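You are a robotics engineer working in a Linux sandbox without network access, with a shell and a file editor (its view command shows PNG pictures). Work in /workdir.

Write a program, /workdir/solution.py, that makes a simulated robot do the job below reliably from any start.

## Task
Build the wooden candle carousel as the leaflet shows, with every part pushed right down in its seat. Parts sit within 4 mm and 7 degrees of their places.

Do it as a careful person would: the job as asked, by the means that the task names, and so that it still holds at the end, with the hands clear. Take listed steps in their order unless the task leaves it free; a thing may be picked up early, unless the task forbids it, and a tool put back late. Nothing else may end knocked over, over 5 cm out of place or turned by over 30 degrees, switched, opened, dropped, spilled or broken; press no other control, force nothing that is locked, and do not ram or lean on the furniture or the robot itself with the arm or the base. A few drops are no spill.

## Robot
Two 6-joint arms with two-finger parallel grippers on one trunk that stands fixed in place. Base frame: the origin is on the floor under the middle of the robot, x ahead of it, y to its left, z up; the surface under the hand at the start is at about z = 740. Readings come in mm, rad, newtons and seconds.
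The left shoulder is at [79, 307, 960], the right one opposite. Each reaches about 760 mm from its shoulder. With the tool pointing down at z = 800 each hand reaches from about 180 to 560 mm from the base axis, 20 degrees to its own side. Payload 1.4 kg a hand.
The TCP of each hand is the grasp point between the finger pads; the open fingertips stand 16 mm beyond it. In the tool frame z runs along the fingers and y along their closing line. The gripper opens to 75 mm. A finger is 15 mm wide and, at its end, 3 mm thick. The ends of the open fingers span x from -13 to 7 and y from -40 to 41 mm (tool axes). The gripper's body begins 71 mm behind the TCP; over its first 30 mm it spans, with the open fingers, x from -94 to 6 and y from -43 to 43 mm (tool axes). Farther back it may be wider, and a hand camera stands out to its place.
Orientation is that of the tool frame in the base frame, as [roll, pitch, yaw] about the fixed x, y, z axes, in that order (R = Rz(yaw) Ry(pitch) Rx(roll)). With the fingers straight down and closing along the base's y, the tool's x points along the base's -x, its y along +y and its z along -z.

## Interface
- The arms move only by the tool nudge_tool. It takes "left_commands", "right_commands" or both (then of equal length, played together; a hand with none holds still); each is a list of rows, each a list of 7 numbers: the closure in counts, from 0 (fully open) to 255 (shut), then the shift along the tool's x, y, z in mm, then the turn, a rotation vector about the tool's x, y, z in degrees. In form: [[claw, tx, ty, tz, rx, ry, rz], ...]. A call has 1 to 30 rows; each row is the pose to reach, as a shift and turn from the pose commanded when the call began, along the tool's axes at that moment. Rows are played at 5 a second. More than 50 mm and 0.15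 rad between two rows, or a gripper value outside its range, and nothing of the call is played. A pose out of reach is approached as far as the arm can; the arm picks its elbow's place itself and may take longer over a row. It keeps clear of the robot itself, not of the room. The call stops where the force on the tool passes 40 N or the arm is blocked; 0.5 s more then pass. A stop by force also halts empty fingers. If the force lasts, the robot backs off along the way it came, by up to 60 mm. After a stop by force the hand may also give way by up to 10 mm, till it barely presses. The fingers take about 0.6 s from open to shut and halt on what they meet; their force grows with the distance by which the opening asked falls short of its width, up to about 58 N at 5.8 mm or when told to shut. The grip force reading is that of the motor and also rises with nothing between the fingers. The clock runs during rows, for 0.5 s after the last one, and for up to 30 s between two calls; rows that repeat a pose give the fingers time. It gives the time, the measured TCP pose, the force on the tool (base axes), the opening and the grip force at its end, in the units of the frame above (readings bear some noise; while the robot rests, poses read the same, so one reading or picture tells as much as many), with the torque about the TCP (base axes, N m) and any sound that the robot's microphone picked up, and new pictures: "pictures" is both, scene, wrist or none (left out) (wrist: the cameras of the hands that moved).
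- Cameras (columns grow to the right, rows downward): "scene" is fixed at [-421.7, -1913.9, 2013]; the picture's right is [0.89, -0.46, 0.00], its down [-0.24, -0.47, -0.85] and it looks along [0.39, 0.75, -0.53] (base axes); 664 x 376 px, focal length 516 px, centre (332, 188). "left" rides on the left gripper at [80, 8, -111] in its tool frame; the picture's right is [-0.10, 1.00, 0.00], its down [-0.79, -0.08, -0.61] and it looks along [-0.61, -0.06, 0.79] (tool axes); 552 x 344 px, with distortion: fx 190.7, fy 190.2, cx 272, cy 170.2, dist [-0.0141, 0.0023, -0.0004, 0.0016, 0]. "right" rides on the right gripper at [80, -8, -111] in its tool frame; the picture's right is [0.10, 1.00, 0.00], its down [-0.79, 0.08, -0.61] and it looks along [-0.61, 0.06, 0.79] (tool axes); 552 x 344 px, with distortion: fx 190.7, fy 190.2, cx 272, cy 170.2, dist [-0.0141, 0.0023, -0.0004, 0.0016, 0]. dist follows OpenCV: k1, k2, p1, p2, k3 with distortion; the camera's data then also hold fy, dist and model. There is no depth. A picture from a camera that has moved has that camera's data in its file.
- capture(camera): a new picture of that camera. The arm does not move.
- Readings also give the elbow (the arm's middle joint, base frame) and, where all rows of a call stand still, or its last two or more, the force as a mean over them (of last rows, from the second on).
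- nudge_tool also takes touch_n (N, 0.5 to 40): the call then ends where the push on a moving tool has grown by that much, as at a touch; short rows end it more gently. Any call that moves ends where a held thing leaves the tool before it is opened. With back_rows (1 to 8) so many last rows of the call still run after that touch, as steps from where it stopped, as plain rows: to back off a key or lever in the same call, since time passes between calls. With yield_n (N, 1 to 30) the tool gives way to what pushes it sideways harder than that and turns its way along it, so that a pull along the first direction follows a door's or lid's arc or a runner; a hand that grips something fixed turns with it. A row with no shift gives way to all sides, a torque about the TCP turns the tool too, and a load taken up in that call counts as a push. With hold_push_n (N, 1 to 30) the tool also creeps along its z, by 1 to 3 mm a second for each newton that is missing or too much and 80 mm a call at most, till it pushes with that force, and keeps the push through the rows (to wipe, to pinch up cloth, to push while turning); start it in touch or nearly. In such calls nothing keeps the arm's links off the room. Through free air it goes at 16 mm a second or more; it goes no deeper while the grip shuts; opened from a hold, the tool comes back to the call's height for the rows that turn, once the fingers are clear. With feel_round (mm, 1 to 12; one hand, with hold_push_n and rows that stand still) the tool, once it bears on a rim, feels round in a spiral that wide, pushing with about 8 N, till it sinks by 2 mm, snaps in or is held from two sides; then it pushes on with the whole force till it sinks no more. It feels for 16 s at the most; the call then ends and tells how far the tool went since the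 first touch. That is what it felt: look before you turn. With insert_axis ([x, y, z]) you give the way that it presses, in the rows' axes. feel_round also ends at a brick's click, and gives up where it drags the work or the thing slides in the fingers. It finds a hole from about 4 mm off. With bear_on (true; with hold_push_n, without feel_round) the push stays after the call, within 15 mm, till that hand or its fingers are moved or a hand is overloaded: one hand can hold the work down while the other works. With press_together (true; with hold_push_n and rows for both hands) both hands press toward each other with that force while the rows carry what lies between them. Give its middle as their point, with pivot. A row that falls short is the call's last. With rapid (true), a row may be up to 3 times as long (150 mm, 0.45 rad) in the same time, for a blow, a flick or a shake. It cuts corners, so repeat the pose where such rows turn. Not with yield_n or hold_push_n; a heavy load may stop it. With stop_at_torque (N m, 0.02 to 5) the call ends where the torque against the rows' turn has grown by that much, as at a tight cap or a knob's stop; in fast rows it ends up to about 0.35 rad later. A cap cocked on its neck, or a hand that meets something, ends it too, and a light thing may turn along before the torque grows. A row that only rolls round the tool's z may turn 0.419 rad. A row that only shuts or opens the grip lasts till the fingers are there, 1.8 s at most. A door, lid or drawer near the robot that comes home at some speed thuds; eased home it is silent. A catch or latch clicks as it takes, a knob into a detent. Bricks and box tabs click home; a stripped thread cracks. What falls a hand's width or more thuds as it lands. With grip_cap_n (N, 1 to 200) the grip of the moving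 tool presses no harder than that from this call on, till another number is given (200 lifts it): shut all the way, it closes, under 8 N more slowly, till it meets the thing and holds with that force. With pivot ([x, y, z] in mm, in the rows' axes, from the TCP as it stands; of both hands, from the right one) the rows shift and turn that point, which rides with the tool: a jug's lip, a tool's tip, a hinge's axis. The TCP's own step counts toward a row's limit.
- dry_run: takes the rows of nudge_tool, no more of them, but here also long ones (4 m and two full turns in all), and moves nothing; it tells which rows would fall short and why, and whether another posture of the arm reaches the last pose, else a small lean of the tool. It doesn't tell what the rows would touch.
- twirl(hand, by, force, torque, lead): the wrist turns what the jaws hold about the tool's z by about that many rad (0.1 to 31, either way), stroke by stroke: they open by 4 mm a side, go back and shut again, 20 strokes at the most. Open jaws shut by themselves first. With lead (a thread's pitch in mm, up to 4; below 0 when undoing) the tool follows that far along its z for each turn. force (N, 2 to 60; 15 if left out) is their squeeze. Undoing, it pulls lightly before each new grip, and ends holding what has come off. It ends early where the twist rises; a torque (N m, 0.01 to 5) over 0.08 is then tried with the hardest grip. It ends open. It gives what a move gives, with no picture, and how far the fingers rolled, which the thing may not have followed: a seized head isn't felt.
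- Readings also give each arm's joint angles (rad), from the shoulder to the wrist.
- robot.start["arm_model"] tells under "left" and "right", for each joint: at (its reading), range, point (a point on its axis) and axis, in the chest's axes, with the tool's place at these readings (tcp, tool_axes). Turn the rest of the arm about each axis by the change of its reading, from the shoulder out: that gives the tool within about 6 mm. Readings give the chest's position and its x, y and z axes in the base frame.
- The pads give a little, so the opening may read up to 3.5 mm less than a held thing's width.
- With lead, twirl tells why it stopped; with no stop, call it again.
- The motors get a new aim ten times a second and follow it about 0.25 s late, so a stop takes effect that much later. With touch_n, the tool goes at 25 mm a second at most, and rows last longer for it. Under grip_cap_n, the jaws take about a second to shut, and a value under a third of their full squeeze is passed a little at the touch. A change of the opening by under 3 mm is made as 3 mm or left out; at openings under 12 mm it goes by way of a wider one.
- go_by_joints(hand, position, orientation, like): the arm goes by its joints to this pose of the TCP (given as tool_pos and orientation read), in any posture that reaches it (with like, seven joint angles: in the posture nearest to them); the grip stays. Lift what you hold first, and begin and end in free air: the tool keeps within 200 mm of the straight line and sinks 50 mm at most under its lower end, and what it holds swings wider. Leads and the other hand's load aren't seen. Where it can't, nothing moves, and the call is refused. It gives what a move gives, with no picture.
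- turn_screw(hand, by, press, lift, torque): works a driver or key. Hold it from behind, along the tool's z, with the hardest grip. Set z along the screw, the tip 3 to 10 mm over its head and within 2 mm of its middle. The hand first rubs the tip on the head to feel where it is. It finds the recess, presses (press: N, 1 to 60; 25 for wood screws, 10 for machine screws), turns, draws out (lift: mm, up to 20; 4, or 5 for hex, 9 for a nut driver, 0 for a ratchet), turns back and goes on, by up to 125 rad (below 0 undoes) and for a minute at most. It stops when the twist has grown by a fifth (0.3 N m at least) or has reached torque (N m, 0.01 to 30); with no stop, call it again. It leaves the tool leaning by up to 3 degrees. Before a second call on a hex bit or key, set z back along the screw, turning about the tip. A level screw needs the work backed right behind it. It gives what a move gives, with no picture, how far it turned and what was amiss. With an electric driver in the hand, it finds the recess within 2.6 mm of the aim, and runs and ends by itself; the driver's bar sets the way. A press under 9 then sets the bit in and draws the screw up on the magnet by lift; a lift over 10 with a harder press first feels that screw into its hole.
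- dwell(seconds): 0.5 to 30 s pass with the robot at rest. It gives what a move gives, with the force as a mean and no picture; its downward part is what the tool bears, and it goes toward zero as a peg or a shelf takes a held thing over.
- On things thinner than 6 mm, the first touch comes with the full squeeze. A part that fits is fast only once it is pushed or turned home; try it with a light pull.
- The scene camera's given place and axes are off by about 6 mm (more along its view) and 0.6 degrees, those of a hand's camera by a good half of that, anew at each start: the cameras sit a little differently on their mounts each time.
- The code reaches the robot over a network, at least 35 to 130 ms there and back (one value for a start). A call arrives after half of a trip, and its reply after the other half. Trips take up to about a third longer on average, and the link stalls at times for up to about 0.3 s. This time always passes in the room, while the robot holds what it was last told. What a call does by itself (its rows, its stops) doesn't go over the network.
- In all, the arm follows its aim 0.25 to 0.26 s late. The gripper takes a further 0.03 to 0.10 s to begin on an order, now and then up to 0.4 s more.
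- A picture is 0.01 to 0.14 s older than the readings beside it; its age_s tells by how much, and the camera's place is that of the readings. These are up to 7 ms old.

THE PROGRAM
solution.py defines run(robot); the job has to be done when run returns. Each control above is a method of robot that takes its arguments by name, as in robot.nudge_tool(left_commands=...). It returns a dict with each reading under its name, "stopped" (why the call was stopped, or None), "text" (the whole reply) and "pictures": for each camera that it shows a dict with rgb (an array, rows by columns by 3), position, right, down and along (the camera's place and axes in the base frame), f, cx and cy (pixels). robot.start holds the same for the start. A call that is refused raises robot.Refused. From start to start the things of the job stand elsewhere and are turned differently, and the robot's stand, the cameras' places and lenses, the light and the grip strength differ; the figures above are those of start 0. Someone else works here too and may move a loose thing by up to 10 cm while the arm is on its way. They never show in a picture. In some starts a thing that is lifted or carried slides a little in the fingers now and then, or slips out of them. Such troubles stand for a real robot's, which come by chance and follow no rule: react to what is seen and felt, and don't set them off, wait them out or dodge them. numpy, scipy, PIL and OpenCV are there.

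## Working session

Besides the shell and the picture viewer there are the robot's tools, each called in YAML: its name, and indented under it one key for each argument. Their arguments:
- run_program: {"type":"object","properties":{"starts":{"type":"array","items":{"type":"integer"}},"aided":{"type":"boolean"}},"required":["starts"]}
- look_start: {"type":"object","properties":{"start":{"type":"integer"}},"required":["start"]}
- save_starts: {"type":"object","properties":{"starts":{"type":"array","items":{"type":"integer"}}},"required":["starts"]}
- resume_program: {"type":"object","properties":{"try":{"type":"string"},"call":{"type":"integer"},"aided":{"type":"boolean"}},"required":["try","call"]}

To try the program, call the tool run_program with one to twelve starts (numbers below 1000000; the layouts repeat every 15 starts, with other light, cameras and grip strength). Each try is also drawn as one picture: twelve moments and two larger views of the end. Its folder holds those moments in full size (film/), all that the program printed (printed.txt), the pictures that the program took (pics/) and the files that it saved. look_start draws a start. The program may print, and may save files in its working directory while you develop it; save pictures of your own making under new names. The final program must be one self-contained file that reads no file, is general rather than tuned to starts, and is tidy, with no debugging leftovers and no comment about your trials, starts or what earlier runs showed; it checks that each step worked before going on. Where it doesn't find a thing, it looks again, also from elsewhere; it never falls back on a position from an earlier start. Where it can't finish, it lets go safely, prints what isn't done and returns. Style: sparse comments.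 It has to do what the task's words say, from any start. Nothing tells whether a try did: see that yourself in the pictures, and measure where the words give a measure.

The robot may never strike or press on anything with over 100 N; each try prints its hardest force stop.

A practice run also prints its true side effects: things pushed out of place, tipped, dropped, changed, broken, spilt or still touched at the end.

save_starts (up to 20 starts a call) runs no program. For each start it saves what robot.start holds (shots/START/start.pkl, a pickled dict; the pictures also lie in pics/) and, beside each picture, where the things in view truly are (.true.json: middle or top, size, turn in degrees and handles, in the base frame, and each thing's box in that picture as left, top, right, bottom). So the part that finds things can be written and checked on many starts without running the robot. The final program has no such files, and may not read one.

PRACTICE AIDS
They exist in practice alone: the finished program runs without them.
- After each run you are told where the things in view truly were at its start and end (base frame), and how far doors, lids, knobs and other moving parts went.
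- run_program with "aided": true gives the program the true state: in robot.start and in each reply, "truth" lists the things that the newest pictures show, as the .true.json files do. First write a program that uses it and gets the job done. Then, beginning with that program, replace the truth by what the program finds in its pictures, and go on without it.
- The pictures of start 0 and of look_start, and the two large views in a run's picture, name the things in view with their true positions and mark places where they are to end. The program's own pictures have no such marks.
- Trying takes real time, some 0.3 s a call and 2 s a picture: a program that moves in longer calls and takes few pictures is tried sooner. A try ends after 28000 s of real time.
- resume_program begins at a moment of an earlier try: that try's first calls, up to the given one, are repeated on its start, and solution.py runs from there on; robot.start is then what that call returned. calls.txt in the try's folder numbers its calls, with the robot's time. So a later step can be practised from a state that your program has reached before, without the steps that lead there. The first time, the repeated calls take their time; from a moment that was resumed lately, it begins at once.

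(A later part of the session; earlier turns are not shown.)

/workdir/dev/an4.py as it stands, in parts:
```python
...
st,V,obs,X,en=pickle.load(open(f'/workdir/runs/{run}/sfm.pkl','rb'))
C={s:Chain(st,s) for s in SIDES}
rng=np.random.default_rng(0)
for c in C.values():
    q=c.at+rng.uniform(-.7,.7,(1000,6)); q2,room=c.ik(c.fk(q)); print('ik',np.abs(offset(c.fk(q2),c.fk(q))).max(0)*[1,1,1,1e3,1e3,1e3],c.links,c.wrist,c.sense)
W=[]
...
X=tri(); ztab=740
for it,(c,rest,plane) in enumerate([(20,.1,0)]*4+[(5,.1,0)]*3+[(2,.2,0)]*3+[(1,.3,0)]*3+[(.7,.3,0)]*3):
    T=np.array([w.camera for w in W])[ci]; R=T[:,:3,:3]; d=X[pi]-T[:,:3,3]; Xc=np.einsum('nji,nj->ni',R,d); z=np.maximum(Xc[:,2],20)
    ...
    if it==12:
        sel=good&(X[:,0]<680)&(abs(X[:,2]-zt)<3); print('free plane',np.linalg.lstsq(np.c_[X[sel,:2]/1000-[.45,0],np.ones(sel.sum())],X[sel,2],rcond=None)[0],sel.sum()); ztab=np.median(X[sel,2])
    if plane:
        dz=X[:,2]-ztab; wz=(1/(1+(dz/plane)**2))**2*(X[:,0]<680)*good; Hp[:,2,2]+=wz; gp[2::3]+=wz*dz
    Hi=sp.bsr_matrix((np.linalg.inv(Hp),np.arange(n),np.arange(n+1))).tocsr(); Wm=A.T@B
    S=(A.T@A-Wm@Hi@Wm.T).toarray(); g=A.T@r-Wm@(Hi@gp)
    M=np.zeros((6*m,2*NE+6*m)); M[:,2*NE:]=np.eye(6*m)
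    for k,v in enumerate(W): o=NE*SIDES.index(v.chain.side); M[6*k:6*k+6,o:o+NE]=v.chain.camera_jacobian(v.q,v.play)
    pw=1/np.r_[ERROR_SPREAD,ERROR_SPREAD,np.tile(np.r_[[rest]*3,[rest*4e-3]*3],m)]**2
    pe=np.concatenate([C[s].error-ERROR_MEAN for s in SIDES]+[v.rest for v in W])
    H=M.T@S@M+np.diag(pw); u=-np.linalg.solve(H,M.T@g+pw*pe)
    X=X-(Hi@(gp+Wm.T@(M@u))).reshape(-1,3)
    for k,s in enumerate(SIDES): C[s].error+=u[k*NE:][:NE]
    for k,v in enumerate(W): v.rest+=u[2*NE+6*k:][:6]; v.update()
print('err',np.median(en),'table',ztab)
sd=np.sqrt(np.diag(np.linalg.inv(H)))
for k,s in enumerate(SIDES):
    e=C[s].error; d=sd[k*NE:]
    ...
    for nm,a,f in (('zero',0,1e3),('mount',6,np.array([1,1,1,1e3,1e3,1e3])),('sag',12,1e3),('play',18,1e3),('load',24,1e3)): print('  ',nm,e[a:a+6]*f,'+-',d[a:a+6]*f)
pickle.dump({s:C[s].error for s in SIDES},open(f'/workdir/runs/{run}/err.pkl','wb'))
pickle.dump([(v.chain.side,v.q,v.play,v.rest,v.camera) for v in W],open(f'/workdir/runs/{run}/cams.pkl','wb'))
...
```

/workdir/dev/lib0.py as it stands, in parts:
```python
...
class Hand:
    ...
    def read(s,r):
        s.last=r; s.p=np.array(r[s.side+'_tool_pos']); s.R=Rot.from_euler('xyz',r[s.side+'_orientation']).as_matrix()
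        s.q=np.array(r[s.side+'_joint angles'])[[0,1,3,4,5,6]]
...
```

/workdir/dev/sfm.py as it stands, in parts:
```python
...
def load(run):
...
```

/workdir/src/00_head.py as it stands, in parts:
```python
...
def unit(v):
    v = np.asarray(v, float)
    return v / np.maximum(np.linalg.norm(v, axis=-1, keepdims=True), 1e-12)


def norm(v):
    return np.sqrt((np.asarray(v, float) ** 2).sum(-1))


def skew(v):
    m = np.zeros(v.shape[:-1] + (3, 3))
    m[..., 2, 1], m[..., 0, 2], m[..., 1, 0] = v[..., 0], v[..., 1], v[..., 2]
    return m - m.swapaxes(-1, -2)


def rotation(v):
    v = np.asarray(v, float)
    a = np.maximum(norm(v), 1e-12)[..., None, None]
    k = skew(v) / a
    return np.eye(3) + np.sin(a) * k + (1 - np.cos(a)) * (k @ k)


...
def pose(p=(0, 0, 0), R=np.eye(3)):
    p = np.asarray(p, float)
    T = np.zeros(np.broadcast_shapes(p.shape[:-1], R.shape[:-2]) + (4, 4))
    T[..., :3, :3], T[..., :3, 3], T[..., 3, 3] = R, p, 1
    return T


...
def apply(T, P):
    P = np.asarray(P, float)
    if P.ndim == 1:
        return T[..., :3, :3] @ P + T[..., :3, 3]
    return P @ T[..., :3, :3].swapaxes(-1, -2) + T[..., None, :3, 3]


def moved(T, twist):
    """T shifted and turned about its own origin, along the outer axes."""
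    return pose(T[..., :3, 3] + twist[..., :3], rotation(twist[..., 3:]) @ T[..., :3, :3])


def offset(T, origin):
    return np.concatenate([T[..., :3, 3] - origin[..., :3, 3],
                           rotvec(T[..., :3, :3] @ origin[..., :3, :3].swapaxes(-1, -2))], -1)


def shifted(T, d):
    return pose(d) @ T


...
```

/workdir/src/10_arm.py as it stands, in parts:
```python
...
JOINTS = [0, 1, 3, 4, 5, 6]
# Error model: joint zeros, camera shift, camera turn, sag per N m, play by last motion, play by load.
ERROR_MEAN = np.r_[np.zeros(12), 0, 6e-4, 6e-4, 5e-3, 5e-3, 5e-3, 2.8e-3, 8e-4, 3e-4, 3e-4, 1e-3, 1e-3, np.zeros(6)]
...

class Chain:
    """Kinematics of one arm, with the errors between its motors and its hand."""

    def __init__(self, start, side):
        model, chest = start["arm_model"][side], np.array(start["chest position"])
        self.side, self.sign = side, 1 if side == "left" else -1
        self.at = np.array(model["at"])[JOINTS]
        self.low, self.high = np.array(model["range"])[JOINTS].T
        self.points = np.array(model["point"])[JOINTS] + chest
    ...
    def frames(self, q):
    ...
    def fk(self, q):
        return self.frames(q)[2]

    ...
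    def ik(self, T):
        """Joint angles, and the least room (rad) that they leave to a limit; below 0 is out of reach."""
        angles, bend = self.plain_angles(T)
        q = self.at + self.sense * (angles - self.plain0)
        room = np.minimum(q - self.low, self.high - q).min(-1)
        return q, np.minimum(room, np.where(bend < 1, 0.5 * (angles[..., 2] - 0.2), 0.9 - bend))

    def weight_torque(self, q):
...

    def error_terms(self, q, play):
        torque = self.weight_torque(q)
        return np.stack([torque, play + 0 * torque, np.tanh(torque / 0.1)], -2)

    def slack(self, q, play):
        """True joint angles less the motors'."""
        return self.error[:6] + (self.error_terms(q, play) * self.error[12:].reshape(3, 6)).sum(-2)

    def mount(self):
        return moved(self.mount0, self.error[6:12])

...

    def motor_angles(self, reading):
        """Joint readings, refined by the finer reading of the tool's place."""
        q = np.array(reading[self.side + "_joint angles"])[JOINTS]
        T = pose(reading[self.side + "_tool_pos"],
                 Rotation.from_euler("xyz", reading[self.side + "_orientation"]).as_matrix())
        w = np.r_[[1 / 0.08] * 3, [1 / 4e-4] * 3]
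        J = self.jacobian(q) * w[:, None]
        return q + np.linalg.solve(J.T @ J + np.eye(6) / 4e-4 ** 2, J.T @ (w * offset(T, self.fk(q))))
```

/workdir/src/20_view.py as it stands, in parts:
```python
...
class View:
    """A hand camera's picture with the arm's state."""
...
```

View /workdir/v/a.png

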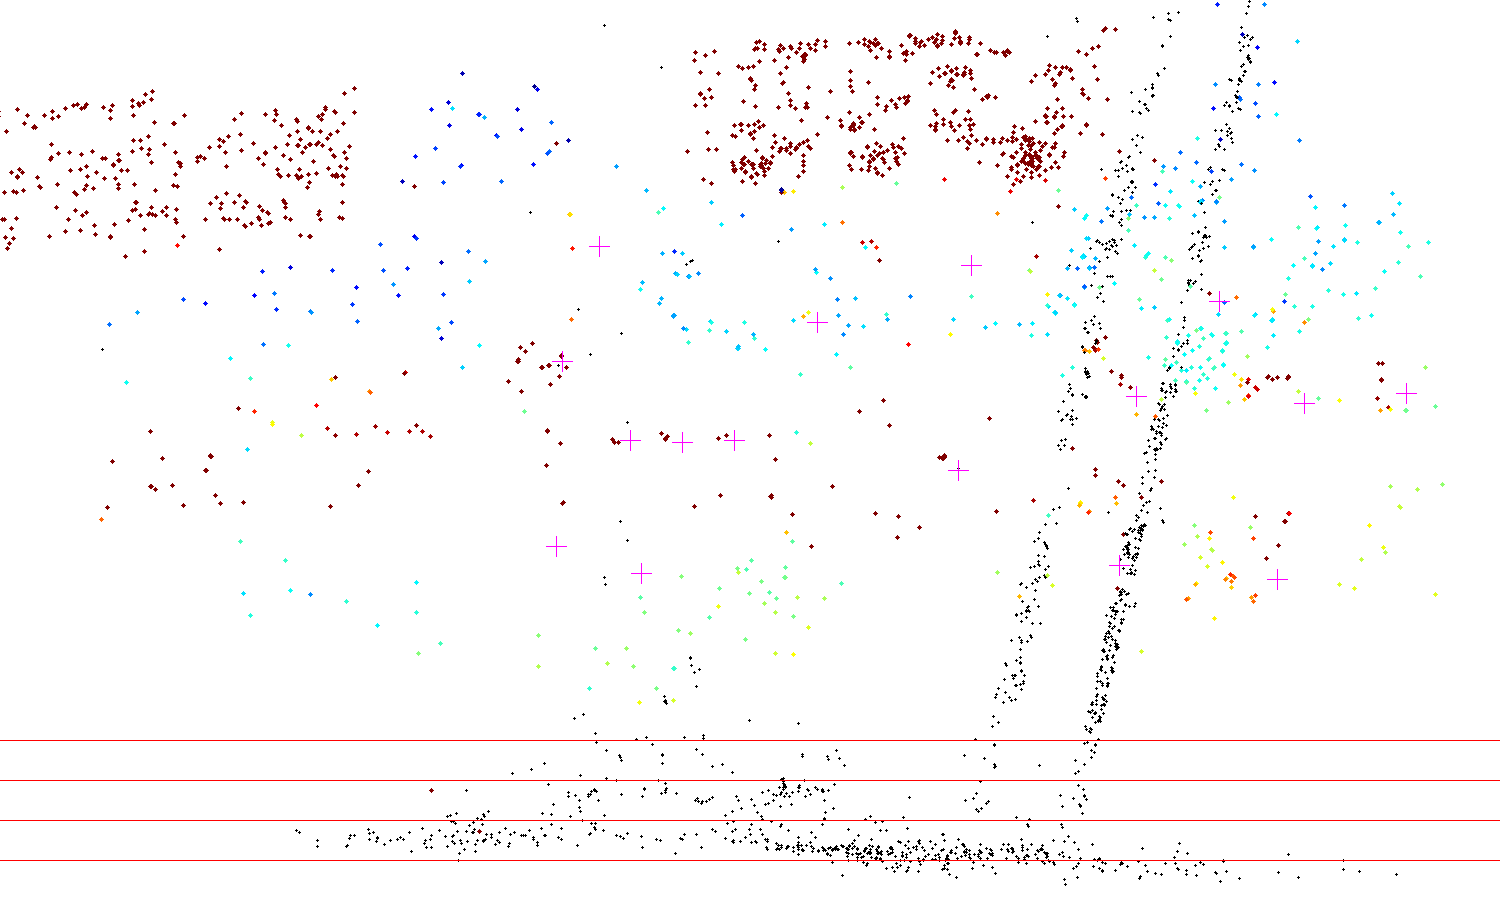

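```bash
cd /workdir; python3 - <<'E'
s=open('dev/an4.py').read()
s=s.replace("C={s:Chain(st,s) for s in SIDES}",'''
NX=6+18+12
Chain.extra=None
def update(self):
    c=self.chain; true=self.q+c.slack(self.q,self.play)
    T=c.fk(true)@c.mount(); self.JX=extra_jac(c,true,T[:3,3])
    self.camera=moved(moved(T,self.JX@c.extra),self.rest); self.eye=self.camera[:3,3]
def extra_jac(c,q,p):
    P,Z,T=c.frames(q); J=np.zeros((6,NX)); J[:3,:3]=np.eye(3); J[3:,3:6]=np.eye(3); J[:3,3:6]=-skew(p-[0,0,900])
    R=np.eye(3)
    for j in range(6):
        R=R@rotation(c.axes[j]*(q[j]-c.at[j])); B=R@rotation(UP*np.arctan2(-c.axes[1,0],c.axes[1,1]))
        J[:3,6+3*j:9+3*j]=B
        a=unit(np.cross(B[:,0] if j!=4 else B[:,2],Z[j])); b=np.cross(Z[j],a)
        for k,u in enumerate((a,b)): J[3:,24+2*j+k]=u; J[:3,24+2*j+k]=np.cross(u,p-P[j])
    return J
View.update=update
C={s:Chain(st,s) for s in SIDES}
for c in C.values(): c.extra=np.zeros(NX)
XS=eval(sys.argv[2])
''')
s=s.replace("M=np.zeros((6*m,2*NE+6*m)); M[:,2*NE:]=np.eye(6*m)","M=np.zeros((6*m,2*NE+6*m+2*NX)); M[:,2*NE:-2*NX]=np.eye(6*m)\n    for k,v in enumerate(W): o=2*NE+6*m+NX*SIDES.index(v.chain.side); M[6*k:6*k+6,o:o+NX]=v.JX")
s=s.replace("[rest*4e-3]*3],m)]**2","[rest*4e-3]*3],m),XS,XS]**2").replace("+[v.rest for v in W])","+[v.rest for v in W]+[C[s].extra for s in SIDES])")
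s=s.replace("C[s].error+=u[k*NE:][:NE]","C[s].error+=u[k*NE:][:NE]; C[s].extra+=u[-2*NX:].reshape(2,NX)[k]")
s=s.replace("+[(.7,.3,0)]*3)","+[(.7,.3,0)]*3+[(.7,.3,8)]*3+[(.7,.3,2)]*4+[(.7,.3,1)]*3)").replace("; ztab=np.median(X[sel,2])","")
s=s.replace("wz=(1/(1+(dz/plane)**2))**2*(X[:,0]<680)*good","wz=(1/(1+(dz/plane)**2))**2*(X[:,0]<680)*ontab").replace("    if plane:","    if it==15:\n        ontab=good&(abs(np.c_[X[:,:2]/1000-[.45,0],np.ones(n)]@pl-X[:,2])<2.5)\n    if plane:").replace("print('free plane',np.linalg.lstsq(np.c_[X[sel,:2]/1000-[.45,0],np.ones(sel.sum())],X[sel,2],rcond=None)[0],sel.sum())","pl=np.linalg.lstsq(np.c_[X[sel,:2]/1000-[.45,0],np.ones(sel.sum())],X[sel,2],rcond=None)[0]; print('plane',pl)")
s=s[:s.index("pickle.dump({s:C")].replace("; print('ik'","#")
s+='''
for k,s in enumerate(SIDES):
    e=C[s].extra; print(s,'base',e[:3],e[3:6]*1e3,'links',e[6:24].reshape(6,3).round(1).tolist(),'axes',e[24:]*1e3)
print('restcost',(pw*pe**2)[2*NE:-2*NX].sum(),'all',(pw*pe**2).sum(),'img',np.log1p((en/.7)**2).sum()*.49/.25)
'''
open('dev/an6.py','w').write(s)
E
export OMP_NUM_THREADS=1 OPENBLAS_NUM_THREADS=1; for xs in "np.r_[[3]*3,[.01]*3,[.01]*18,[1e-5]*12]" "np.r_[[3]*3,[.01]*3,[1.5]*18,[3e-3]*12]" "np.r_[[.01]*3,[1e-5]*3,[1.5]*18,[3e-3]*12]" ; do echo $xs; (python3 dev/an6.py 004_start7 "$xs" >/tmp/o7) 2>&1 & (python3 dev/an6.py 004_start12 "$xs" > /tmp/o12 2>&1); wait; cat /tmp/o7 /tmp/o12 | grep -v "play\|load" | sed 's/+-.*//'; done
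```

```text
np.r_[[3]*3,[.01]*3,[.01]*18,[1e-5]*12]
plane [ -4.4  -1.  725.5]
err 0.27477011625246955 table 740
left rest [0.1 0.2 0.1 0.7 0.5 1. ]
   zero [-10.7  13.8  12.2  10.4   8.  -30.8] 
   mount [ 1.6  4.1 -0.4  2.   1.4 -1.5] 
   sag [ 0.   0.7 -0.5  4.8 13.8  5.8] 
right rest [0.3 0.2 0.2 1.1 1.  1. ]
   zero [ 21.5  -1.6  -1.8 -79.1  21.8 -35.2] 
   mount [-0.1  3.1 -4.5  1.  -5.3 -2.1] 
   sag [0.  0.6 0.1 3.4 3.  6. ] 
left base [ 8.  -4.5  2.8] [ -7.9  -7.  -27.1] links [[0.0, 0.0, 0.0], [0.0, 0.0, 0.0], [0.0, 0.0, -0.0], [0.0, 0.0, -0.0], [0.0, 0.0, 0.0], [-0.0, 0.0, 0.0]] axes [ 0. -0.  0.  0. -0. -0. -0.  0.  0. -0. -0. -0.]
right base [-10.1  -0.1   7.7] [ -8.1  14.8 -28.4] links [[0.0, 0.0, 0.0], [-0.0, 0.0, -0.0], [0.0, 0.0, -0.0], [0.0, 0.0, 0.0], [0.0, 0.0, 0.0], [0.0, 0.0, 0.0]] axes [-0. -0.  0. -0.  0.  0. -0.  0. -0. -0. -0. -0.]
restcost 202.28124512604407 all 272.3580211899949 img 21622.090450883425
plane [ -1.   -1.1 751.2]
err 0.30592384101770725 table 740
left rest [0.2 0.3 0.5 1.7 2.3 1.8]
   zero [  0.5   1.4   5.9  45.5  10.8 -50.6] 
   mount [-0.5 -0.6  4.9  4.1 -3.   1.1] 
   sag [ 0.   0.9 -2.5  9.8  6.3  7.4] 
right rest [0.3 0.3 0.3 0.6 1.5 1.6]
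   zero [ -5.1   5.3   9.1  27.6 -31.5  29.7] 
   mount [-1.8 -3.   4.1  4.8 -2.8  2. ] 
   sag [ 0.   0.7 -0.1  5.5  7.6  4.8] 
left base [-1.3  1.1 -8.5] [-8.2 -2.2  4.9] links [[0.0, 0.0, -0.0], [0.0, 0.0, 0.0], [0.0, 0.0, -0.0], [-0.0, 0.0, -0.0], [-0.0, 0.0, -0.0], [0.0, -0.0, -0.0]] axes [ 0. -0. -0. -0. -0. -0. -0.  0.  0. -0.  0. -0.]
right base [ 1.6 -0.6 -6.7] [-15.2  -9.1   3.8] links [[-0.0, 0.0, -0.0], [-0.0, 0.0, -0.0], [-0.0, 0.0, -0.0], [-0.0, 0.0, 0.0], [-0.0, 0.0, -0.0], [0.0, -0.0, -0.0]] axes [ 0. -0.  0.  0.  0. -0. -0.  0.  0. -0. -0. -0.]
restcost 644.4920125598262 all 682.3707770789995 img 18690.35711909892
np.r_[[3]*3,[.01]*3,[1.5]*18,[3e-3]*12]
plane [  8.7   4.3 762.9]
err 0.2744631204947243 table 740
left rest [0.1 0.2 0.1 0.7 0.5 0.9]
   zero [-25.3  11.   10.   11.9   7.9 -29.3] 
   mount [ 1.3  2.9 -0.2  1.1  0.8 -0.9] 
   sag [ 0.   0.7 -0.1  4.8 12.3  5.8] 
right rest [0.2 0.2 0.2 1.  0.9 1. ]
   zero [ 38.3  -5.   -0.4 -77.9  21.  -36.3] 
   mount [ 0.   2.2 -2.6  0.3 -4.1 -1.7] 
   sag [ 0.   0.8 -0.1  3.5  4.   5.6] 
left base [ 2.5 -2.  -6.8] [ -0.7 -27.8  -3.5] links [[0.2, -0.1, -1.7], [0.1, -0.1, 0.2], [0.0, -0.1, -0.3], [0.2, -0.1, -0.5], [0.2, 0.7, 0.1], [-0.2, 1.1, 0.1]] axes [ 0.6 -0.8  0.2  0.4 -1.  -0.6 -0.5  0.   0.1 -0.3 -0.5 -0.2]
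right base [-5.8  1.6 -2.7] [-1.2 -6.3 -8.7] links [[0.8, -0.1, -0.7], [-0.4, -0.1, -0.6], [0.3, -0.1, -0.4], [-0.1, -0.1, 0.4], [-0.1, 0.5, 1.0], [0.0, 0.8, 1.0]] axes [ 0.  -1.8  0.5 -0.5 -0.3  0.9 -0.2 -0.1 -0.2  0.1 -1.  -0.1]
restcost 180.9004072001607 all 226.3362344581125 img 21607.280064279657
plane [ -0.1  -1.9 747.9]
err 0.3047413771280404 table 740
left rest [0.2 0.3 0.4 1.4 2.2 1.7]
   zero [  1.5  -0.2  27.3  43.7  11.7 -46.3] 
   mount [-0.5 -0.9  2.5  1.8 -1.8  1.1] 
   sag [ 0.   0.9 -6.6 14.2  5.8  7.2] 
right rest [0.3 0.2 0.3 0.6 1.4 1.5]
   zero [ -6.2   7.6   4.1  28.1 -32.   29.6] 
   mount [-1.5 -2.3  2.3  3.3 -1.7  1.7] 
   sag [0.  0.6 0.6 4.5 7.8 5.5] 
left base [-1.7  0.8 -5.5] [-5.8  1.9  5.6] links [[2.3, -0.3, -1.4], [-1.0, -0.3, 0.1], [0.6, -0.3, -0.9], [-1.4, -0.3, 0.0], [-1.4, 1.5, -0.9], [0.1, -0.3, -0.9]] axes [ 0.5 -4.   0.4  0.   0.1 -0.2 -4.8 -0.1 -0.3 -0.5  0.9 -1. ]
right base [ 1.8 -0.1 -4.1] [-13.8  -4.9   4.3] links [[-1.1, -0.2, -1.0], [0.1, -0.2, -0.6], [-0.4, -0.2, -0.1], [0.1, -0.2, 0.5], [0.1, 0.7, -0.8], [0.5, -0.9, -0.8]] axes [-0.2 -3.3  0.3  1.1  0.9  0.5 -0.8  0.1  0.3 -0.3 -0.9 -1.3]
restcost 558.2992006963516 all 601.9106508045272 img 18642.491229621013
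np.r_[[.01]*3,[1e-5]*3,[1.5]*18,[3e-3]*12]
plane [-10.   -2.1 733.9]
err 0.2783209654493602 table 740
left rest [0.2 0.2 0.2 2.6 0.9 1.1]
   zero [-37.2   1.8   2.9  18.6   8.2 -31.4] 
   mount [ 1.8  3.  -1.6  1.6  0.7 -0.9] 
   sag [ 0.   0.8  0.3  0.1 -3.   4.2] 
right rest [0.3 0.2 0.2 1.5 1.1 1. ]
   zero [ 49.3  -1.3   1.3 -77.   20.8 -36.2] 
   mount [ 0.3  2.4 -2.2  0.8 -3.5 -1.7] 
   sag [ 0.   0.8 -0.7  3.9  5.1  6.2] 
left base [ 0. -0.  0.] [ 0. -0. -0.] links [[0.9, -0.1, 2.8], [0.1, -0.1, 1.5], [1.0, -0.1, -0.1], [0.5, -0.1, -0.9], [0.5, 0.2, 0.6], [-0.3, 1.2, 0.6]] axes [-0.  -1.   3.4  0.4 -0.7  1.4  0.9  0.  -1.9 -0.2 -0.7 -0.3]
right base [-0.  0.  0.] [-0.  0.  0.] links [[1.2, 0.1, 6.2], [0.0, 0.1, 0.4], [1.7, 0.1, -0.5], [-0.2, 0.1, 1.2], [-0.3, -0.0, 0.8], [-0.1, 0.8, 0.8]] axes [ 0.4 -2.   1.   0.6 -2.1  0.4  0.3 -0.1 -0.7  0.2 -0.9 -0.3]
restcost 453.57419774920857 all 507.62795350972067 img 21846.717647367226
plane [ -7.7  -0.4 735.4]
err 0.3069249913866567 table 740
left rest [0.2 0.3 0.5 1.7 2.5 1.7]
   zero [  4.6   0.6  19.   44.2  13.  -49.6] 
   mount [-0.6 -0.8  2.9  2.5 -1.8  1.1] 
   sag [ 0.   1.1 -4.8 12.6 12.6  7.8] 
right rest [0.3 0.3 0.3 0.9 1.7 1.5]
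   zero [-12.4   6.7   2.5  29.2 -32.3  28.3] 
   mount [-1.4 -2.4  2.1  3.3 -2.1  1.7] 
   sag [0.  0.6 0.8 3.5 8.3 5.3] 
left base [-0. -0.  0.] [ 0.  0. -0.] links [[2.1, -0.2, 2.4], [-0.8, -0.2, -0.4], [0.6, -0.2, -0.6], [-1.0, -0.2, 1.0], [-1.0, 0.4, -1.0], [0.1, -0.3, -1.0]] axes [ 0.2 -1.4 -0.7  0.1  0.8  0.3 -3.2 -0.   0.7 -0.3  0.9 -1.3]
right base [0. 0. 0.] [-0. -0.  0.] links [[-0.2, -0.4, 4.5], [0.2, -0.4, -0.7], [-1.2, -0.4, -0.1], [0.2, -0.4, 1.0], [0.2, 1.3, -0.7], [0.4, -0.9, -0.8]] axes [ 0.1 -5.3  0.1  0.8  1.7  0.5 -1.8  0.1  0.1 -0.4 -1.  -1.3]
restcost 711.0622385424472 all 751.4846914285846 img 18717.073370582115
```

```bash
cd /workdir; python3 - <<'E'
s=open('src/10_arm.py').read()
a=s.index("# Error model"); b=s.index("class Chain")
s=s[:a]+'''# Errors of an arm: joint zeros, sag per N m, play by last motion, play by load, the arm's mounting,
# link lengths, the camera's mounting, its lens, and what is left over in the present posture.
ZERO, SAG, PLAY, LOAD, STAND, LINK, MOUNT, LENS, REST = (
    slice(a, b) for a, b in itertools.pairwise((0, 6, 12, 18, 24, 30, 33, 39, 42, 48)))
ERRORS = 48
ERROR_MEAN = np.zeros(ERRORS)
ERROR_MEAN[SAG] = 0, 7e-4, 4e-4, 5e-3, 6e-3, 5e-3
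ERROR_MEAN[PLAY] = 2.7e-3, 6e-4, 1e-4, 1e-4, 1.2e-3, 8e-4
ERROR_MEAN[LOAD] = 0, 5e-4, 0, 1e-3, 1e-3, 1e-3
ERROR_SPREAD = np.r_[0.015, 0.012, 0.012, 0.04, 0.04, 0.04, 1e-6, 2e-4, 5e-4, 2e-3, 3e-3, 2e-3, [4e-4] * 6,
                     1e-6, 1e-3, 1e-6, [1e-3] * 3, 4, 4, 4, 0.012, 0.012, 1e-6, [2e-3] * 3,
                     [2.5] * 3, [0.004] * 3, 0.006, 0.6, 0.6, [0.3] * 3, [1.2e-3] * 3]


'''+s[b:]
a=s.index("    def error_terms"); b=s.index("    def motor_angles")
s=s[:a]+'''    def hand(self, q, play=0, error=None):
        """Where the tool truly is at these motor angles."""
        e = self.error if error is None else error
        torque = self.weight_torque(q)
        P, _, T = self.frames(q + e[..., ZERO] + e[..., SAG] * torque + e[..., PLAY] * play
                              + e[..., LOAD] * np.tanh(torque / 0.1))
        T = shifted(T, (np.diff(P[..., 1:5, :], axis=-2) * e[..., LINK, None]).sum(-2))
        stand = pose(self.points[0])
        return moved(moved(stand, e[..., STAND]) @ inv(stand) @ T, e[..., REST])

    def mount(self, error=None):
        return moved(self.mount0, (self.error if error is None else error)[..., MOUNT])

    def solve(self, T, rounds=1):
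        """Motor angles that truly bring the tool to T, and their room."""
        q, room = self.ik(T)
        for _ in range(rounds):
            q, room = self.ik(T @ inv(self.hand(q)) @ self.fk(q))
        return q, room

    def error_jacobian(self, q, play, camera):
        e = self.error + np.r_[np.zeros((1, ERRORS)), 1e-5 * np.eye(ERRORS)]
        T = self.hand(q, play, e) @ (self.mount(e) if camera else np.eye(4))
        return offset(T[1:], T[0]).T / 1e-5

'''+s[b:]
open('src/10_arm.py','w').write(s)
E
cat > src/20_view.py <<'E'

# ---------------------------------------------------------------- pictures

# Outline of the open hand in its own picture, as places on the tool's side that faces the camera.
HAND_OUTLINE = [[(-3, 36 * s, 20), (-3, 46 * s, 20), (10, 78 * s, -60), (10, 34 * s, -60)] for s in (-1, 1)] + [
    [(10, -78, -56), (10, 78, -56), (10, 60, -150), (10, -60, -150)]]


def sample(image, uv):
    shape = uv.shape[:-1]
    flat = uv.reshape(-1, 2).astype(np.float32)
    grid = np.resize(flat, (len(flat) // 512 + 1, 512, 2))
    out = cv2.remap(image, grid, None, cv2.INTER_LINEAR, borderMode=cv2.BORDER_REPLICATE)
    return out.reshape((-1,) + image.shape[2:])[:len(flat)].reshape(shape + image.shape[2:])


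class View:
    """A hand camera's picture with the arm's state."""

    def __init__(self, picture, chain, q, play, opening):
        self.chain, self.q, self.play, self.opening = chain, q, play, opening
        self.rgb = np.asarray(picture["rgb"])
        self.lens = np.array([picture["f"], picture.get("fy", picture["f"]), picture["cx"], picture["cy"]])
        self.dist = np.array(picture.get("dist", np.zeros(5)), float)
        self.rest = chain.error[REST].copy()
        self.update()

    def update(self):
        e = self.chain.error.copy()
        e[REST] = self.rest
        self.hand = self.chain.hand(self.q, self.play, e)
        self.camera = self.hand @ self.chain.mount()
        self.eye = self.camera[:3, 3]
        self.focal, self.centre = self.lens[:2] * (1 + e[LENS][0]), self.lens[2:] + e[LENS][1:]

    def jacobian(self):
        """The camera's shift, turn and lens by the arm's errors."""
        return np.r_[self.chain.error_jacobian(self.q, self.play, True), np.eye(ERRORS)[LENS]]

    def project(self, P):
        X = (P - self.eye) @ self.camera[:3, :3]
        z = np.maximum(X[..., 2], 1e-3)
        x, y = np.clip(X[..., 0] / z, -9, 9), np.clip(X[..., 1] / z, -9, 9)
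        k1, k2, p1, p2 = self.dist[:4]
        r2 = np.minimum(x * x + y * y, 6)
        g = 1 + r2 * (k1 + r2 * k2)
        return np.stack([x * g + 2 * p1 * x * y + p2 * (r2 + 2 * x * x),
                         y * g + 2 * p2 * x * y + p1 * (r2 + 2 * y * y)], -1) * self.focal + self.centre

    def rays(self, uv):
        flat = ((np.asarray(uv, float) - self.centre) / self.focal).reshape(-1, 1, 2)
        xy = cv2.undistortPoints(flat, np.eye(3), self.dist).reshape(-1, 2)
        return unit(np.c_[xy, np.ones(len(xy))]) @ self.camera[:3, :3].T

    def on_plane(self, uv, z):
        d = self.rays(uv)
        return self.eye + d * ((z - self.eye[2]) / np.minimum(d[:, 2], -0.02))[:, None]

    def inside(self, uv, margin=2):
        size = np.array(self.rgb.shape[1::-1]) - 1
        return ((uv > margin) & (uv < size - margin)).all(-1)

    def slopes(self, P, normal):
        """How the picture of P moves along normal with P, and with the camera's shift, turn and lens."""
        uv = self.project(P)
        g = np.stack([((self.project(P + 0.01 * e) - uv) * normal).sum(-1) / 0.01 for e in np.eye(3)], -1)
        return g, np.c_[-g, np.cross(g, P - self.eye), ((uv - self.centre) * normal).sum(-1), normal]

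    def clear_of_hand(self):
        mask = np.ones(self.rgb.shape[:2], np.uint8)
        for outline in HAND_OUTLINE:
            P = apply(self.hand, np.array(outline, float))
            P = np.concatenate([np.linspace(a, b, 8) for a, b in zip(P, np.roll(P, -1, 0))])
            cv2.fillPoly(mask, [self.project(P).astype(np.int32)], 0)
        return cv2.erode(mask, np.ones((9, 9)))

E
cat > src/30_calib.py <<'E'

# ---------------------------------------------------------------- calibration

def features(view):
    """SIFT features of the picture and of its view from above: pixels, descriptors, is it bare table."""
    grey = np.log(view.rgb.mean(2, dtype=np.float32) + 8)
    free = view.clear_of_hand()
    smooth = cv2.GaussianBlur(view.rgb.astype(np.float32), (0, 0), 1.5)
    tint = (smooth.max(2) - smooth.min(2)) / (smooth.max(2) + 10)
    bare = cv2.erode((tint < 0.2).astype(np.uint8), np.ones((15, 15)))
    ground = np.stack(np.meshgrid(np.arange(120, 900, 1.3), np.arange(-480, 480, 1.3) + view.eye[1], TABLE), -1)[:, :, 0]
    upright = np.stack(np.meshgrid(np.arange(0, grey.shape[1] - 1, 0.6), np.arange(0, grey.shape[0] - 1, 0.6)), -1)
    found = []
    for grid in (upright, view.project(ground)):
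        grid = grid.astype(np.float32)
        image = sample(grey, grid)
        detail = cv2.GaussianBlur(image, (0, 0), 1.0) - cv2.GaussianBlur(image, (0, 0), 10)
        detail /= np.sqrt(cv2.GaussianBlur(detail ** 2, (0, 0), 10) + 0.02 ** 2)
        mask = sample(free, grid) * view.inside(grid, 5)
        keys, marks = cv2.SIFT_create(1500, contrastThreshold=0.03).detectAndCompute(
            np.clip(128 + 50 * detail, 0, 255).astype(np.uint8), mask.astype(np.uint8))
        if len(keys) < 5:
            found.append(None)
            continue
        uv = sample(grid, np.array([k.pt for k in keys]) - 0.25).astype(float)
        found.append((uv, np.sqrt(marks / marks.sum(1, keepdims=True)), sample(bare, uv) > 0))
    return found


def matches(views):
    found = [features(v) for v in views]
    pairs = []
    for i, j in itertools.combinations(range(len(views)), 2):
        rows = []
        for a, b in zip(found[i], found[j]):
            if a and b:
                alike = a[1] @ b[1].T
                best, each = alike.argmax(1), np.arange(len(alike))
                mutual, first = alike.argmax(0)[best] == each, 1 - alike[each, best]
                alike[each, best] = 0
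                k = np.nonzero(mutual & (first < 0.6 * (1 - alike.max(1))))[0]
                rows.append(np.c_[a[0][k], b[0][best[k]], a[2][k] & b[2][best[k]]])
        if rows and sum(map(len, rows)) >= 12:
            pairs.append((i, j, np.concatenate(rows)))
    return pairs


def pair_terms(a, b, rows, scale):
    """Robust normal equations that two views' common points give for the two cameras."""
    da, db, gap = a.rays(rows[:, :2]), b.rays(rows[:, 2:4]), b.eye - a.eye
    c = (da * db).sum(1)
    sa = np.clip((da @ gap - c * (db @ gap)) / np.maximum(1 - c * c, 1e-4), 100, 1200)
    sb = np.clip((c * (da @ gap) - db @ gap) / np.maximum(1 - c * c, 1e-4), 100, 1200)
    P = (a.eye + da * sa[:, None] + b.eye + db * sb[:, None]) / 2
    by_point, by_camera, r = np.zeros((len(P), 4, 3)), np.zeros((len(P), 4, 18)), np.zeros((len(P), 4))
    for k, v in enumerate((a, b)):
        r[:, 2 * k:2 * k + 2] = v.project(P) - rows[:, 2 * k:2 * k + 2]
        for m in range(2):
            by_point[:, 2 * k + m], by_camera[:, 2 * k + m, 9 * k:9 * k + 9] = v.slopes(P, np.eye(2)[[m] * len(P)])
    U, S, Vt = np.linalg.svd(by_point)
    across = U[:, :, 3]
    upward = np.einsum("nik,nk->ni", U[:, :, :3], Vt[:, :, 2] / np.maximum(S, 1e-4))
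    spread = norm(upward)
    miss = (across * r).sum(1)
    high = (P[:, 2] - TABLE - (upward * r).sum(1)) / spread
    weight = (1 + (miss / scale) ** 2) ** -2 * (sa > 100) * (sb > 100)
    flat = weight * (1 + (high / scale) ** 2) ** -2 * rows[:, 4] * (P[:, 0] < 680) * (abs(P[:, 2] - TABLE) < 40 * scale)
    J = np.r_[np.einsum("ni,nij->nj", across, by_camera), -np.einsum("ni,nij->nj", upward / spread[:, None], by_camera)]
    w = np.r_[weight, flat] / 0.6 ** 2
    return J.T @ (J * w[:, None]), J.T @ (w * np.r_[miss, high]), weight.sum(), flat.sum()


def calibrate(chains, views):
    """Fits both arms' errors to the points that the views have in common. Gives their covariance."""
    pairs = matches(views)
    n = 2 * ERRORS + 6 * len(views)
    prior = np.r_[ERROR_SPREAD, ERROR_SPREAD, np.tile(ERROR_SPREAD[REST], len(views))] ** -2.0
    for scale in (40, 25, 16, 10, 6, 4, 3, 2, 1.5, 1.2, 1.2, 1.2):
        H, g, M = np.zeros((9 * len(views),) * 2), np.zeros(9 * len(views)), np.zeros((9 * len(views), n))
        agreed = np.zeros((len(views), 2))
        for i, j, rows in pairs:
            k = np.r_[9 * i:9 * i + 9, 9 * j:9 * j + 9]
            Hk, gk, *counts = pair_terms(views[i], views[j], rows, scale)
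            H[np.ix_(k, k)] += Hk
            g[k] += gk
            agreed[[i, j]] += counts
        for i, v in enumerate(views):
            J, first = v.jacobian(), SIDES.index(v.chain.side) * ERRORS
            M[9 * i:9 * i + 9, first:first + REST.start] = J[:, :REST.start]
            M[9 * i:9 * i + 9, 2 * ERRORS + 6 * i:2 * ERRORS + 6 * i + 6] = J[:, REST]
        now = np.concatenate([c.error - ERROR_MEAN for c in chains] + [v.rest for v in views])
        unit_scale = prior ** -0.5
        covariance = np.linalg.inv((M * unit_scale).T @ H @ (M * unit_scale) + np.eye(n)) * np.outer(unit_scale, unit_scale)
        step = -covariance @ (M.T @ g + prior * now)
        for chain, d in zip(chains, step[:2 * ERRORS].reshape(2, -1)):
            chain.error += d
        for v, d in zip(views, step[2 * ERRORS:].reshape(-1, 6)):
            v.rest += d
            v.update()
    return covariance[:2 * ERRORS, :2 * ERRORS], agreed

E
cat > dev/ld.py <<'E'
import sys,pickle,glob,time,os
for f in sorted(glob.glob('/workdir/src/*.py')): exec(compile(open(f).read(),f,'exec'))
np.set_printoptions(suppress=True,linewidth=200,precision=1)
def oldviews(run,C=None):
    st,L=pickle.load(open(f'/workdir/runs/{run}/log.pkl','rb'))
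    C=C or {s:Chain(st,s) for s in SIDES}; W=[]
    for side,p,R,r,*tag in L:
        for cam,pic in r['pictures'].items():
            if cam=='scene': continue
            c=C[cam]; q=c.motor_angles(r); play=np.tanh((q-c.ik(pose(p,R))[0])/0.002) if cam==side else 0*q
            v=View(pic,c,q,play,r[cam+'_grip_width']); v.tag=tag[0] if tag else ''; v.truth=r.get('truth'); W.append(v)
    return st,C,W
def showerr(C):
    for s,c in C.items():
        e=c.error; print(s,'zero',e[ZERO]*1e3,'sag',e[SAG]*1e3,'play',e[PLAY]*1e3,'load',e[LOAD]*1e3,'\n   stand',e[STAND]*[1,1,1,1e3,1e3,1e3],'link',e[LINK]*1e3,'mount',e[MOUNT]*[1,1,1,1e3,1e3,1e3],'lens',e[LENS]*[1e3,1,1])
E
cat > dev/t_cal.py <<'E'
exec(open('/workdir/dev/ld.py').read())
run=sys.argv[1]
res=[]
for sel in (slice(0,None,2),slice(0,None,3),slice(1,None,3)):
    st,C,W=oldviews(run); t=time.time()
    cov,ag=calibrate([C[s] for s in SIDES],W[sel]); print('time',time.time()-t,ag.astype(int).T.tolist()); showerr(C)
    print('rest',np.std([v.rest for v in W[sel]],0)*[1,1,1,1e3,1e3,1e3])
    if not res: pickle.dump({s:C[s].error for s in SIDES},open(f'/workdir/runs/{run}/err.pkl','wb'))
    res.append(np.array([v.chain.hand(v.q,v.play) for v in W]))
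    d=offset(res[-1],res[0])*[1,1,1,1e3,1e3,1e3]; print('diff R',d[:36].mean(0),d[:36].std(0),'L',d[36:].mean(0),d[36:].std(0))
cv2.imwrite('/workdir/v/a.png',np.hstack([(v.rgb*(0.6+0.4*v.clear_of_hand()[...,None]))[...,::-1] for v in (W[0],W[40])]))
E
export OMP_NUM_THREADS=1 OPENBLAS_NUM_THREADS=1; (python3 dev/t_cal.py 004_start7) 2>&1 & (python3 dev/t_cal.py 004_start12 > /tmp/o12 2>&1); wait; cat /tmp/o12
```

```text
[ WARN:0@73.907] global loadsave.cpp:1063 imwrite_ Unsupported depth image for selected encoder is fallbacked to CV_8U.
time 34.87286376953125 [[2548, 2334, 766, 1059, 2081, 647, 1383, 2497, 1525, 877, 2681, 157, 2260, 1782, 853, 1126, 1358, 1967, 586, 1243, 767, 1354, 783, 566, 324, 1750, 263, 1268, 255, 1663, 1300, 910, 1858, 1040, 1061, 764], [865, 846, 333, 627, 883, 198, 459, 1012, 632, 166, 711, 11, 388, 466, 242, 298, 225, 205, 42, 76, 95, 78, 65, 50, 23, 87, 39, 61, 39, 91, 80, 110, 130, 132, 98, 74]]
left zero [-20.6  -1.8  12.7  19.9   7.8 -30. ] sag [ 0.   1.2 -0.2  6.5  5.3  4.9] play [ 2.3  0.7  0.5 -0.   1.3  0.9] load [0.  0.5 0.  1.6 1.  0.9] 
   stand [  4.1  -7.9  -7.3   2.7 -19.9   0. ] link [-11.3  -7.1  -0.3] mount [ 0.5  2.6 -1.2  0.9  0.8 -0.5] lens [ 1.7 -0.5 -0.2]
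right zero [  27.5  -53.5  109.9 -140.    17.4  -40.3] sag [ 0.   0.8 -0.5  9.1  8.1  5. ] play [ 1.4 -1.3  0.4 -3.1  2.7  0.8] load [0.  0.1 0.  3.2 1.  1.1] 
   stand [-4.1  7.9  4.9  4.9 -7.6  0. ] link [-8.8 15.9 -1. ] mount [-3.9  4.3 -4.3  3.6 -2.7 -1.7] lens [-1.6 -0.4 -0.8]
rest [1.6 0.9 1.4 1.9 3.9 1.8]
diff R [0. 0. 0. 0. 0. 0.] [0. 0. 0. 0. 0. 0.] L [0. 0. 0. 0. 0. 0.] [0. 0. 0. 0. 0. 0.]
time 18.81764841079712 [[1661, 1688, 654, 359, 828, 414, 652, 792, 1218, 1556, 686, 977, 345, 636, 1015, 1031, 112, 435, 880, 986, 826, 1300, 439, 628], [366, 454, 379, 4, 228, 96, 117, 39, 133, 224, 74, 142, 17, 44, 42, 52, 5, 6, 25, 2, 26, 24, 37, 20]]
left zero [-20.2  13.5   7.2  12.2   8.7 -28.8] sag [0.  0.7 0.2 5.2 6.6 4.9] play [ 2.8  0.7 -0.1  0.1  1.   0.8] load [0.  0.6 0.  1.  1.5 0.8] 
   stand [  6.1  -1.6  -2.    2.4 -28.2   0. ] link [ 0.4 -0.1  0.5] mount [ 1.9  3.5  0.3  2.3  3.9 -0.8] lens [-0.2 -0.5 -0.6]
right zero [ 31.1  -6.3   0.7 -80.8  21.5 -36.2] sag [0.  0.7 0.2 5.1 6.  4.9] play [2.7 0.3 0.3 0.2 1.3 0.7] load [0.  0.5 0.  1.4 1.3 0.8] 
   stand [-6.1  1.6  2.5  1.  -6.1  0. ] link [-2.4  0.9 -0.3] mount [ 0.1  2.7 -2.6  0.8 -4.2 -1.2] lens [-0.1 -0.4 -0.4]
rest [0.1 0.2 0.1 0.6 0.7 0.6]
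diff R [ 6.3 -5.6 12.  -5.7 -1.9 -1.9] [4.2 3.8 4.4 2.6 3.5 1.6] L [ 6.   5.5  8.9 -0.4 -8.7  1. ] [1.2 2.3 0.7 0.9 2.  0.5]
time 19.325907707214355 [[725, 476, 811, 221, 1456, 920, 1121, 143, 1359, 829, 588, 1157, 358, 488, 554, 464, 449, 133, 984, 947, 835, 1236, 462, 596], [265, 189, 288, 73, 308, 359, 145, 41, 235, 195, 131, 126, 35, 82, 55, 55, 43, 7, 95, 71, 60, 116, 14, 54]]
left zero [-13.5   7.3   1.2  23.6   7.3 -29.1] sag [0.  0.9 0.3 4.5 6.8 4.9] play [2.8 0.7 0.1 0.2 1.3 0.5] load [0.  0.6 0.  1.3 0.7 0.8] 
   stand [  5.8  -5.4  -4.6   2.9 -18.8   0. ] link [-3.8 -2.5 -0.4] mount [ 0.5  2.6  0.1  0.7 -0.2 -0.5] lens [-1.8 -0.5 -0.2]
right zero [  25.5  -40.9   72.7 -135.5   20.7  -39.6] sag [ 0.   0.2  0.3 18.   6.9  4.3] play [ 1.8 -7.3  0.3 -5.6  1.6  0.9] load [ 0.   0.2  0.  13.3  0.8 -0.7] 
   stand [-5.8  5.4  4.9 11.1 -4.3  0. ] link [-19.   17.2  -2.4] mount [-1.3  2.1 -6.3  8.4 -8.3 -1. ] lens [ 2.4 -0.6  0.4]
rest [2.1 0.5 2.1 1.8 7.2 1.5]
diff R [ 2.2 -3.8  2.7  4.  -3.6 -3.9] [ 2.   1.8  2.2  5.9 11.2  1. ] L [ 3.9 -0.4  4.6 -0.5  1.6 -6.4] [1.2 1.4 0.6 0.6 1.2 0.5]
[ WARN:0@72.404] global loadsave.cpp:1063 imwrite_ Unsupported depth image for selected encoder is fallbacked to CV_8U.
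time 32.828219175338745 [[1719, 1320, 386, 633, 1306, 536, 714, 1558, 1110, 384, 1931, 220, 1543, 862, 689, 869, 785, 1236, 604, 1284, 803, 1291, 729, 704, 330, 1761, 272, 1334, 247, 1919, 1396, 778, 1889, 1091, 1232, 782], [403, 366, 92, 247, 445, 246, 178, 452, 484, 117, 569, 85, 333, 276, 171, 169, 243, 198, 52, 96, 125, 104, 93, 91, 16, 119, 26, 102, 60, 147, 115, 126, 171, 198, 160, 132]]
left zero [  0.3   1.4  -7.   42.7  10.6 -53.1] sag [0.  0.8 0.1 4.5 5.4 5. ] play [1.8 1.  0.1 0.2 0.9 1.3] load [ 0.   0.5 -0.   1.6  1.4  1. ] 
   stand [-0.8  0.5 -4.9  0.3 -9.8 -0. ] link [-0.3  0.2 -0. ] mount [ 0.2 -1.7  4.4  1.8 -1.9  1.1] lens [ 1.4 -0.4 -0.5]
right zero [ -6.4   7.6  -5.   33.3 -31.   31.1] sag [0.  0.8 1.1 5.8 6.2 4.9] play [2.8 0.7 0.6 0.1 1.7 0.9] load [ 0.   0.6 -0.   0.4  0.9  0.7] 
   stand [  0.8  -0.5  -1.9  -4.3 -16.5  -0. ] link [-1.2 -4.4 -0.3] mount [-1.9 -3.7  4.5  4.9 -1.8  1.5] lens [-0.1 -0.4 -0.4]
rest [0.4 0.3 0.3 0.8 1.3 1.3]
diff R [0. 0. 0. 0. 0. 0.] [0. 0. 0. 0. 0. 0.] L [0. 0. 0. 0. 0. 0.] [0. 0. 0. 0. 0. 0.]
time 19.00471830368042 [[1160, 1137, 393, 111, 396, 171, 324, 510, 714, 1133, 506, 675, 382, 707, 1029, 1157, 123, 416, 882, 1007, 915, 1272, 490, 535], [204, 294, 184, 4, 93, 59, 95, 42, 121, 178, 37, 145, 20, 65, 64, 74, 5, 25, 46, 15, 66, 42, 61, 47]]
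left zero [  6.5   5.6 -21.6  55.2  15.8 -44.7] sag [ 0.   1.1 -0.5  7.9  3.8  5.3] play [ 1.8  1.3 -0.4 -0.   0.8  1. ] load [ 0.   0.5 -0.   1.2  0.9  1.8] 
   stand [ -1.2   1.9  -6.2   5.9 -10.2  -0. ] link [ 0.4 -3.6  0.1] mount [ 0.3 -0.9  4.6  8.6  0.9  0.7] lens [ 2.6 -0.8 -0.3]
right zero [ -4.1   5.9   7.4  26.8 -31.2  30.4] sag [0.  0.6 0.3 5.9 6.6 5. ] play [3.  0.9 0.2 0.2 1.2 0.9] load [0.  0.5 0.  1.7 1.3 1. ] 
   stand [  1.2  -1.9  -1.1  -3.2 -16.2  -0. ] link [0.3 0.4 0.3] mount [-1.3 -3.6  3.6  5.3 -2.8  1.5] lens [ 1.7 -0.3 -0.2]
rest [0.3 0.3 0.4 1.1 1.8 1.4]
diff R [ 1.  -0.7  0.   1.2 -0.5  3. ] [0.6 0.4 0.6 0.7 1.1 0.2] L [-1.2 -0.6  1.1  7.2  0.6  3.1] [0.8 0.6 1.3 1.6 2.8 0.6]
time 19.719611406326294 [[554, 282, 639, 316, 1052, 592, 725, 176, 891, 655, 466, 697, 331, 523, 628, 625, 530, 177, 1102, 1084, 725, 1322, 507, 581], [153, 75, 264, 170, 176, 272, 130, 72, 166, 128, 81, 90, 51, 102, 89, 88, 68, 1, 121, 96, 69, 156, 31, 75]]
left zero [  0.2   2.3  -6.9  41.8   9.9 -53.5] sag [0.  0.7 0.2 5.1 6.9 4.9] play [2.9 0.6 0.1 0.3 1.2 0.8] load [ 0.   0.5 -0.   1.4  1.1  0.8] 
   stand [-1.   0.5 -4.3  1.3 -9.  -0. ] link [-1.7  1.   0.2] mount [-0.1 -1.1  3.8  2.8 -3.8  0.9] lens [ 2.3 -0.2 -0.1]
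right zero [ -8.2   3.6  -6.3  39.2 -31.6  29.9] sag [0.  0.8 0.6 6.7 5.  5.1] play [ 2.3  0.6  0.4 -0.2  1.3  1.3] load [ 0.   0.5 -0.  -1.   0.4  1.2] 
   stand [  1.   -0.5  -1.7  -5.1 -13.7  -0. ] link [ 0.5 -2.7 -0. ] mount [-1.2 -3.7  5.6  4.3 -1.7  1.5] lens [ 1.3 -0.6 -0.4]
rest [0.4 0.4 0.3 0.8 1.2 1.5]
diff R [ 0.5 -0.5  1.8 -0.5  0.6 -0.4] [0.4 0.3 0.2 1.2 1.  0.6] L [ 0.1 -0.1 -0.3  0.7  1.1 -0.5] [0.2 0.3 0.2 0.3 0.5 1. ]
```

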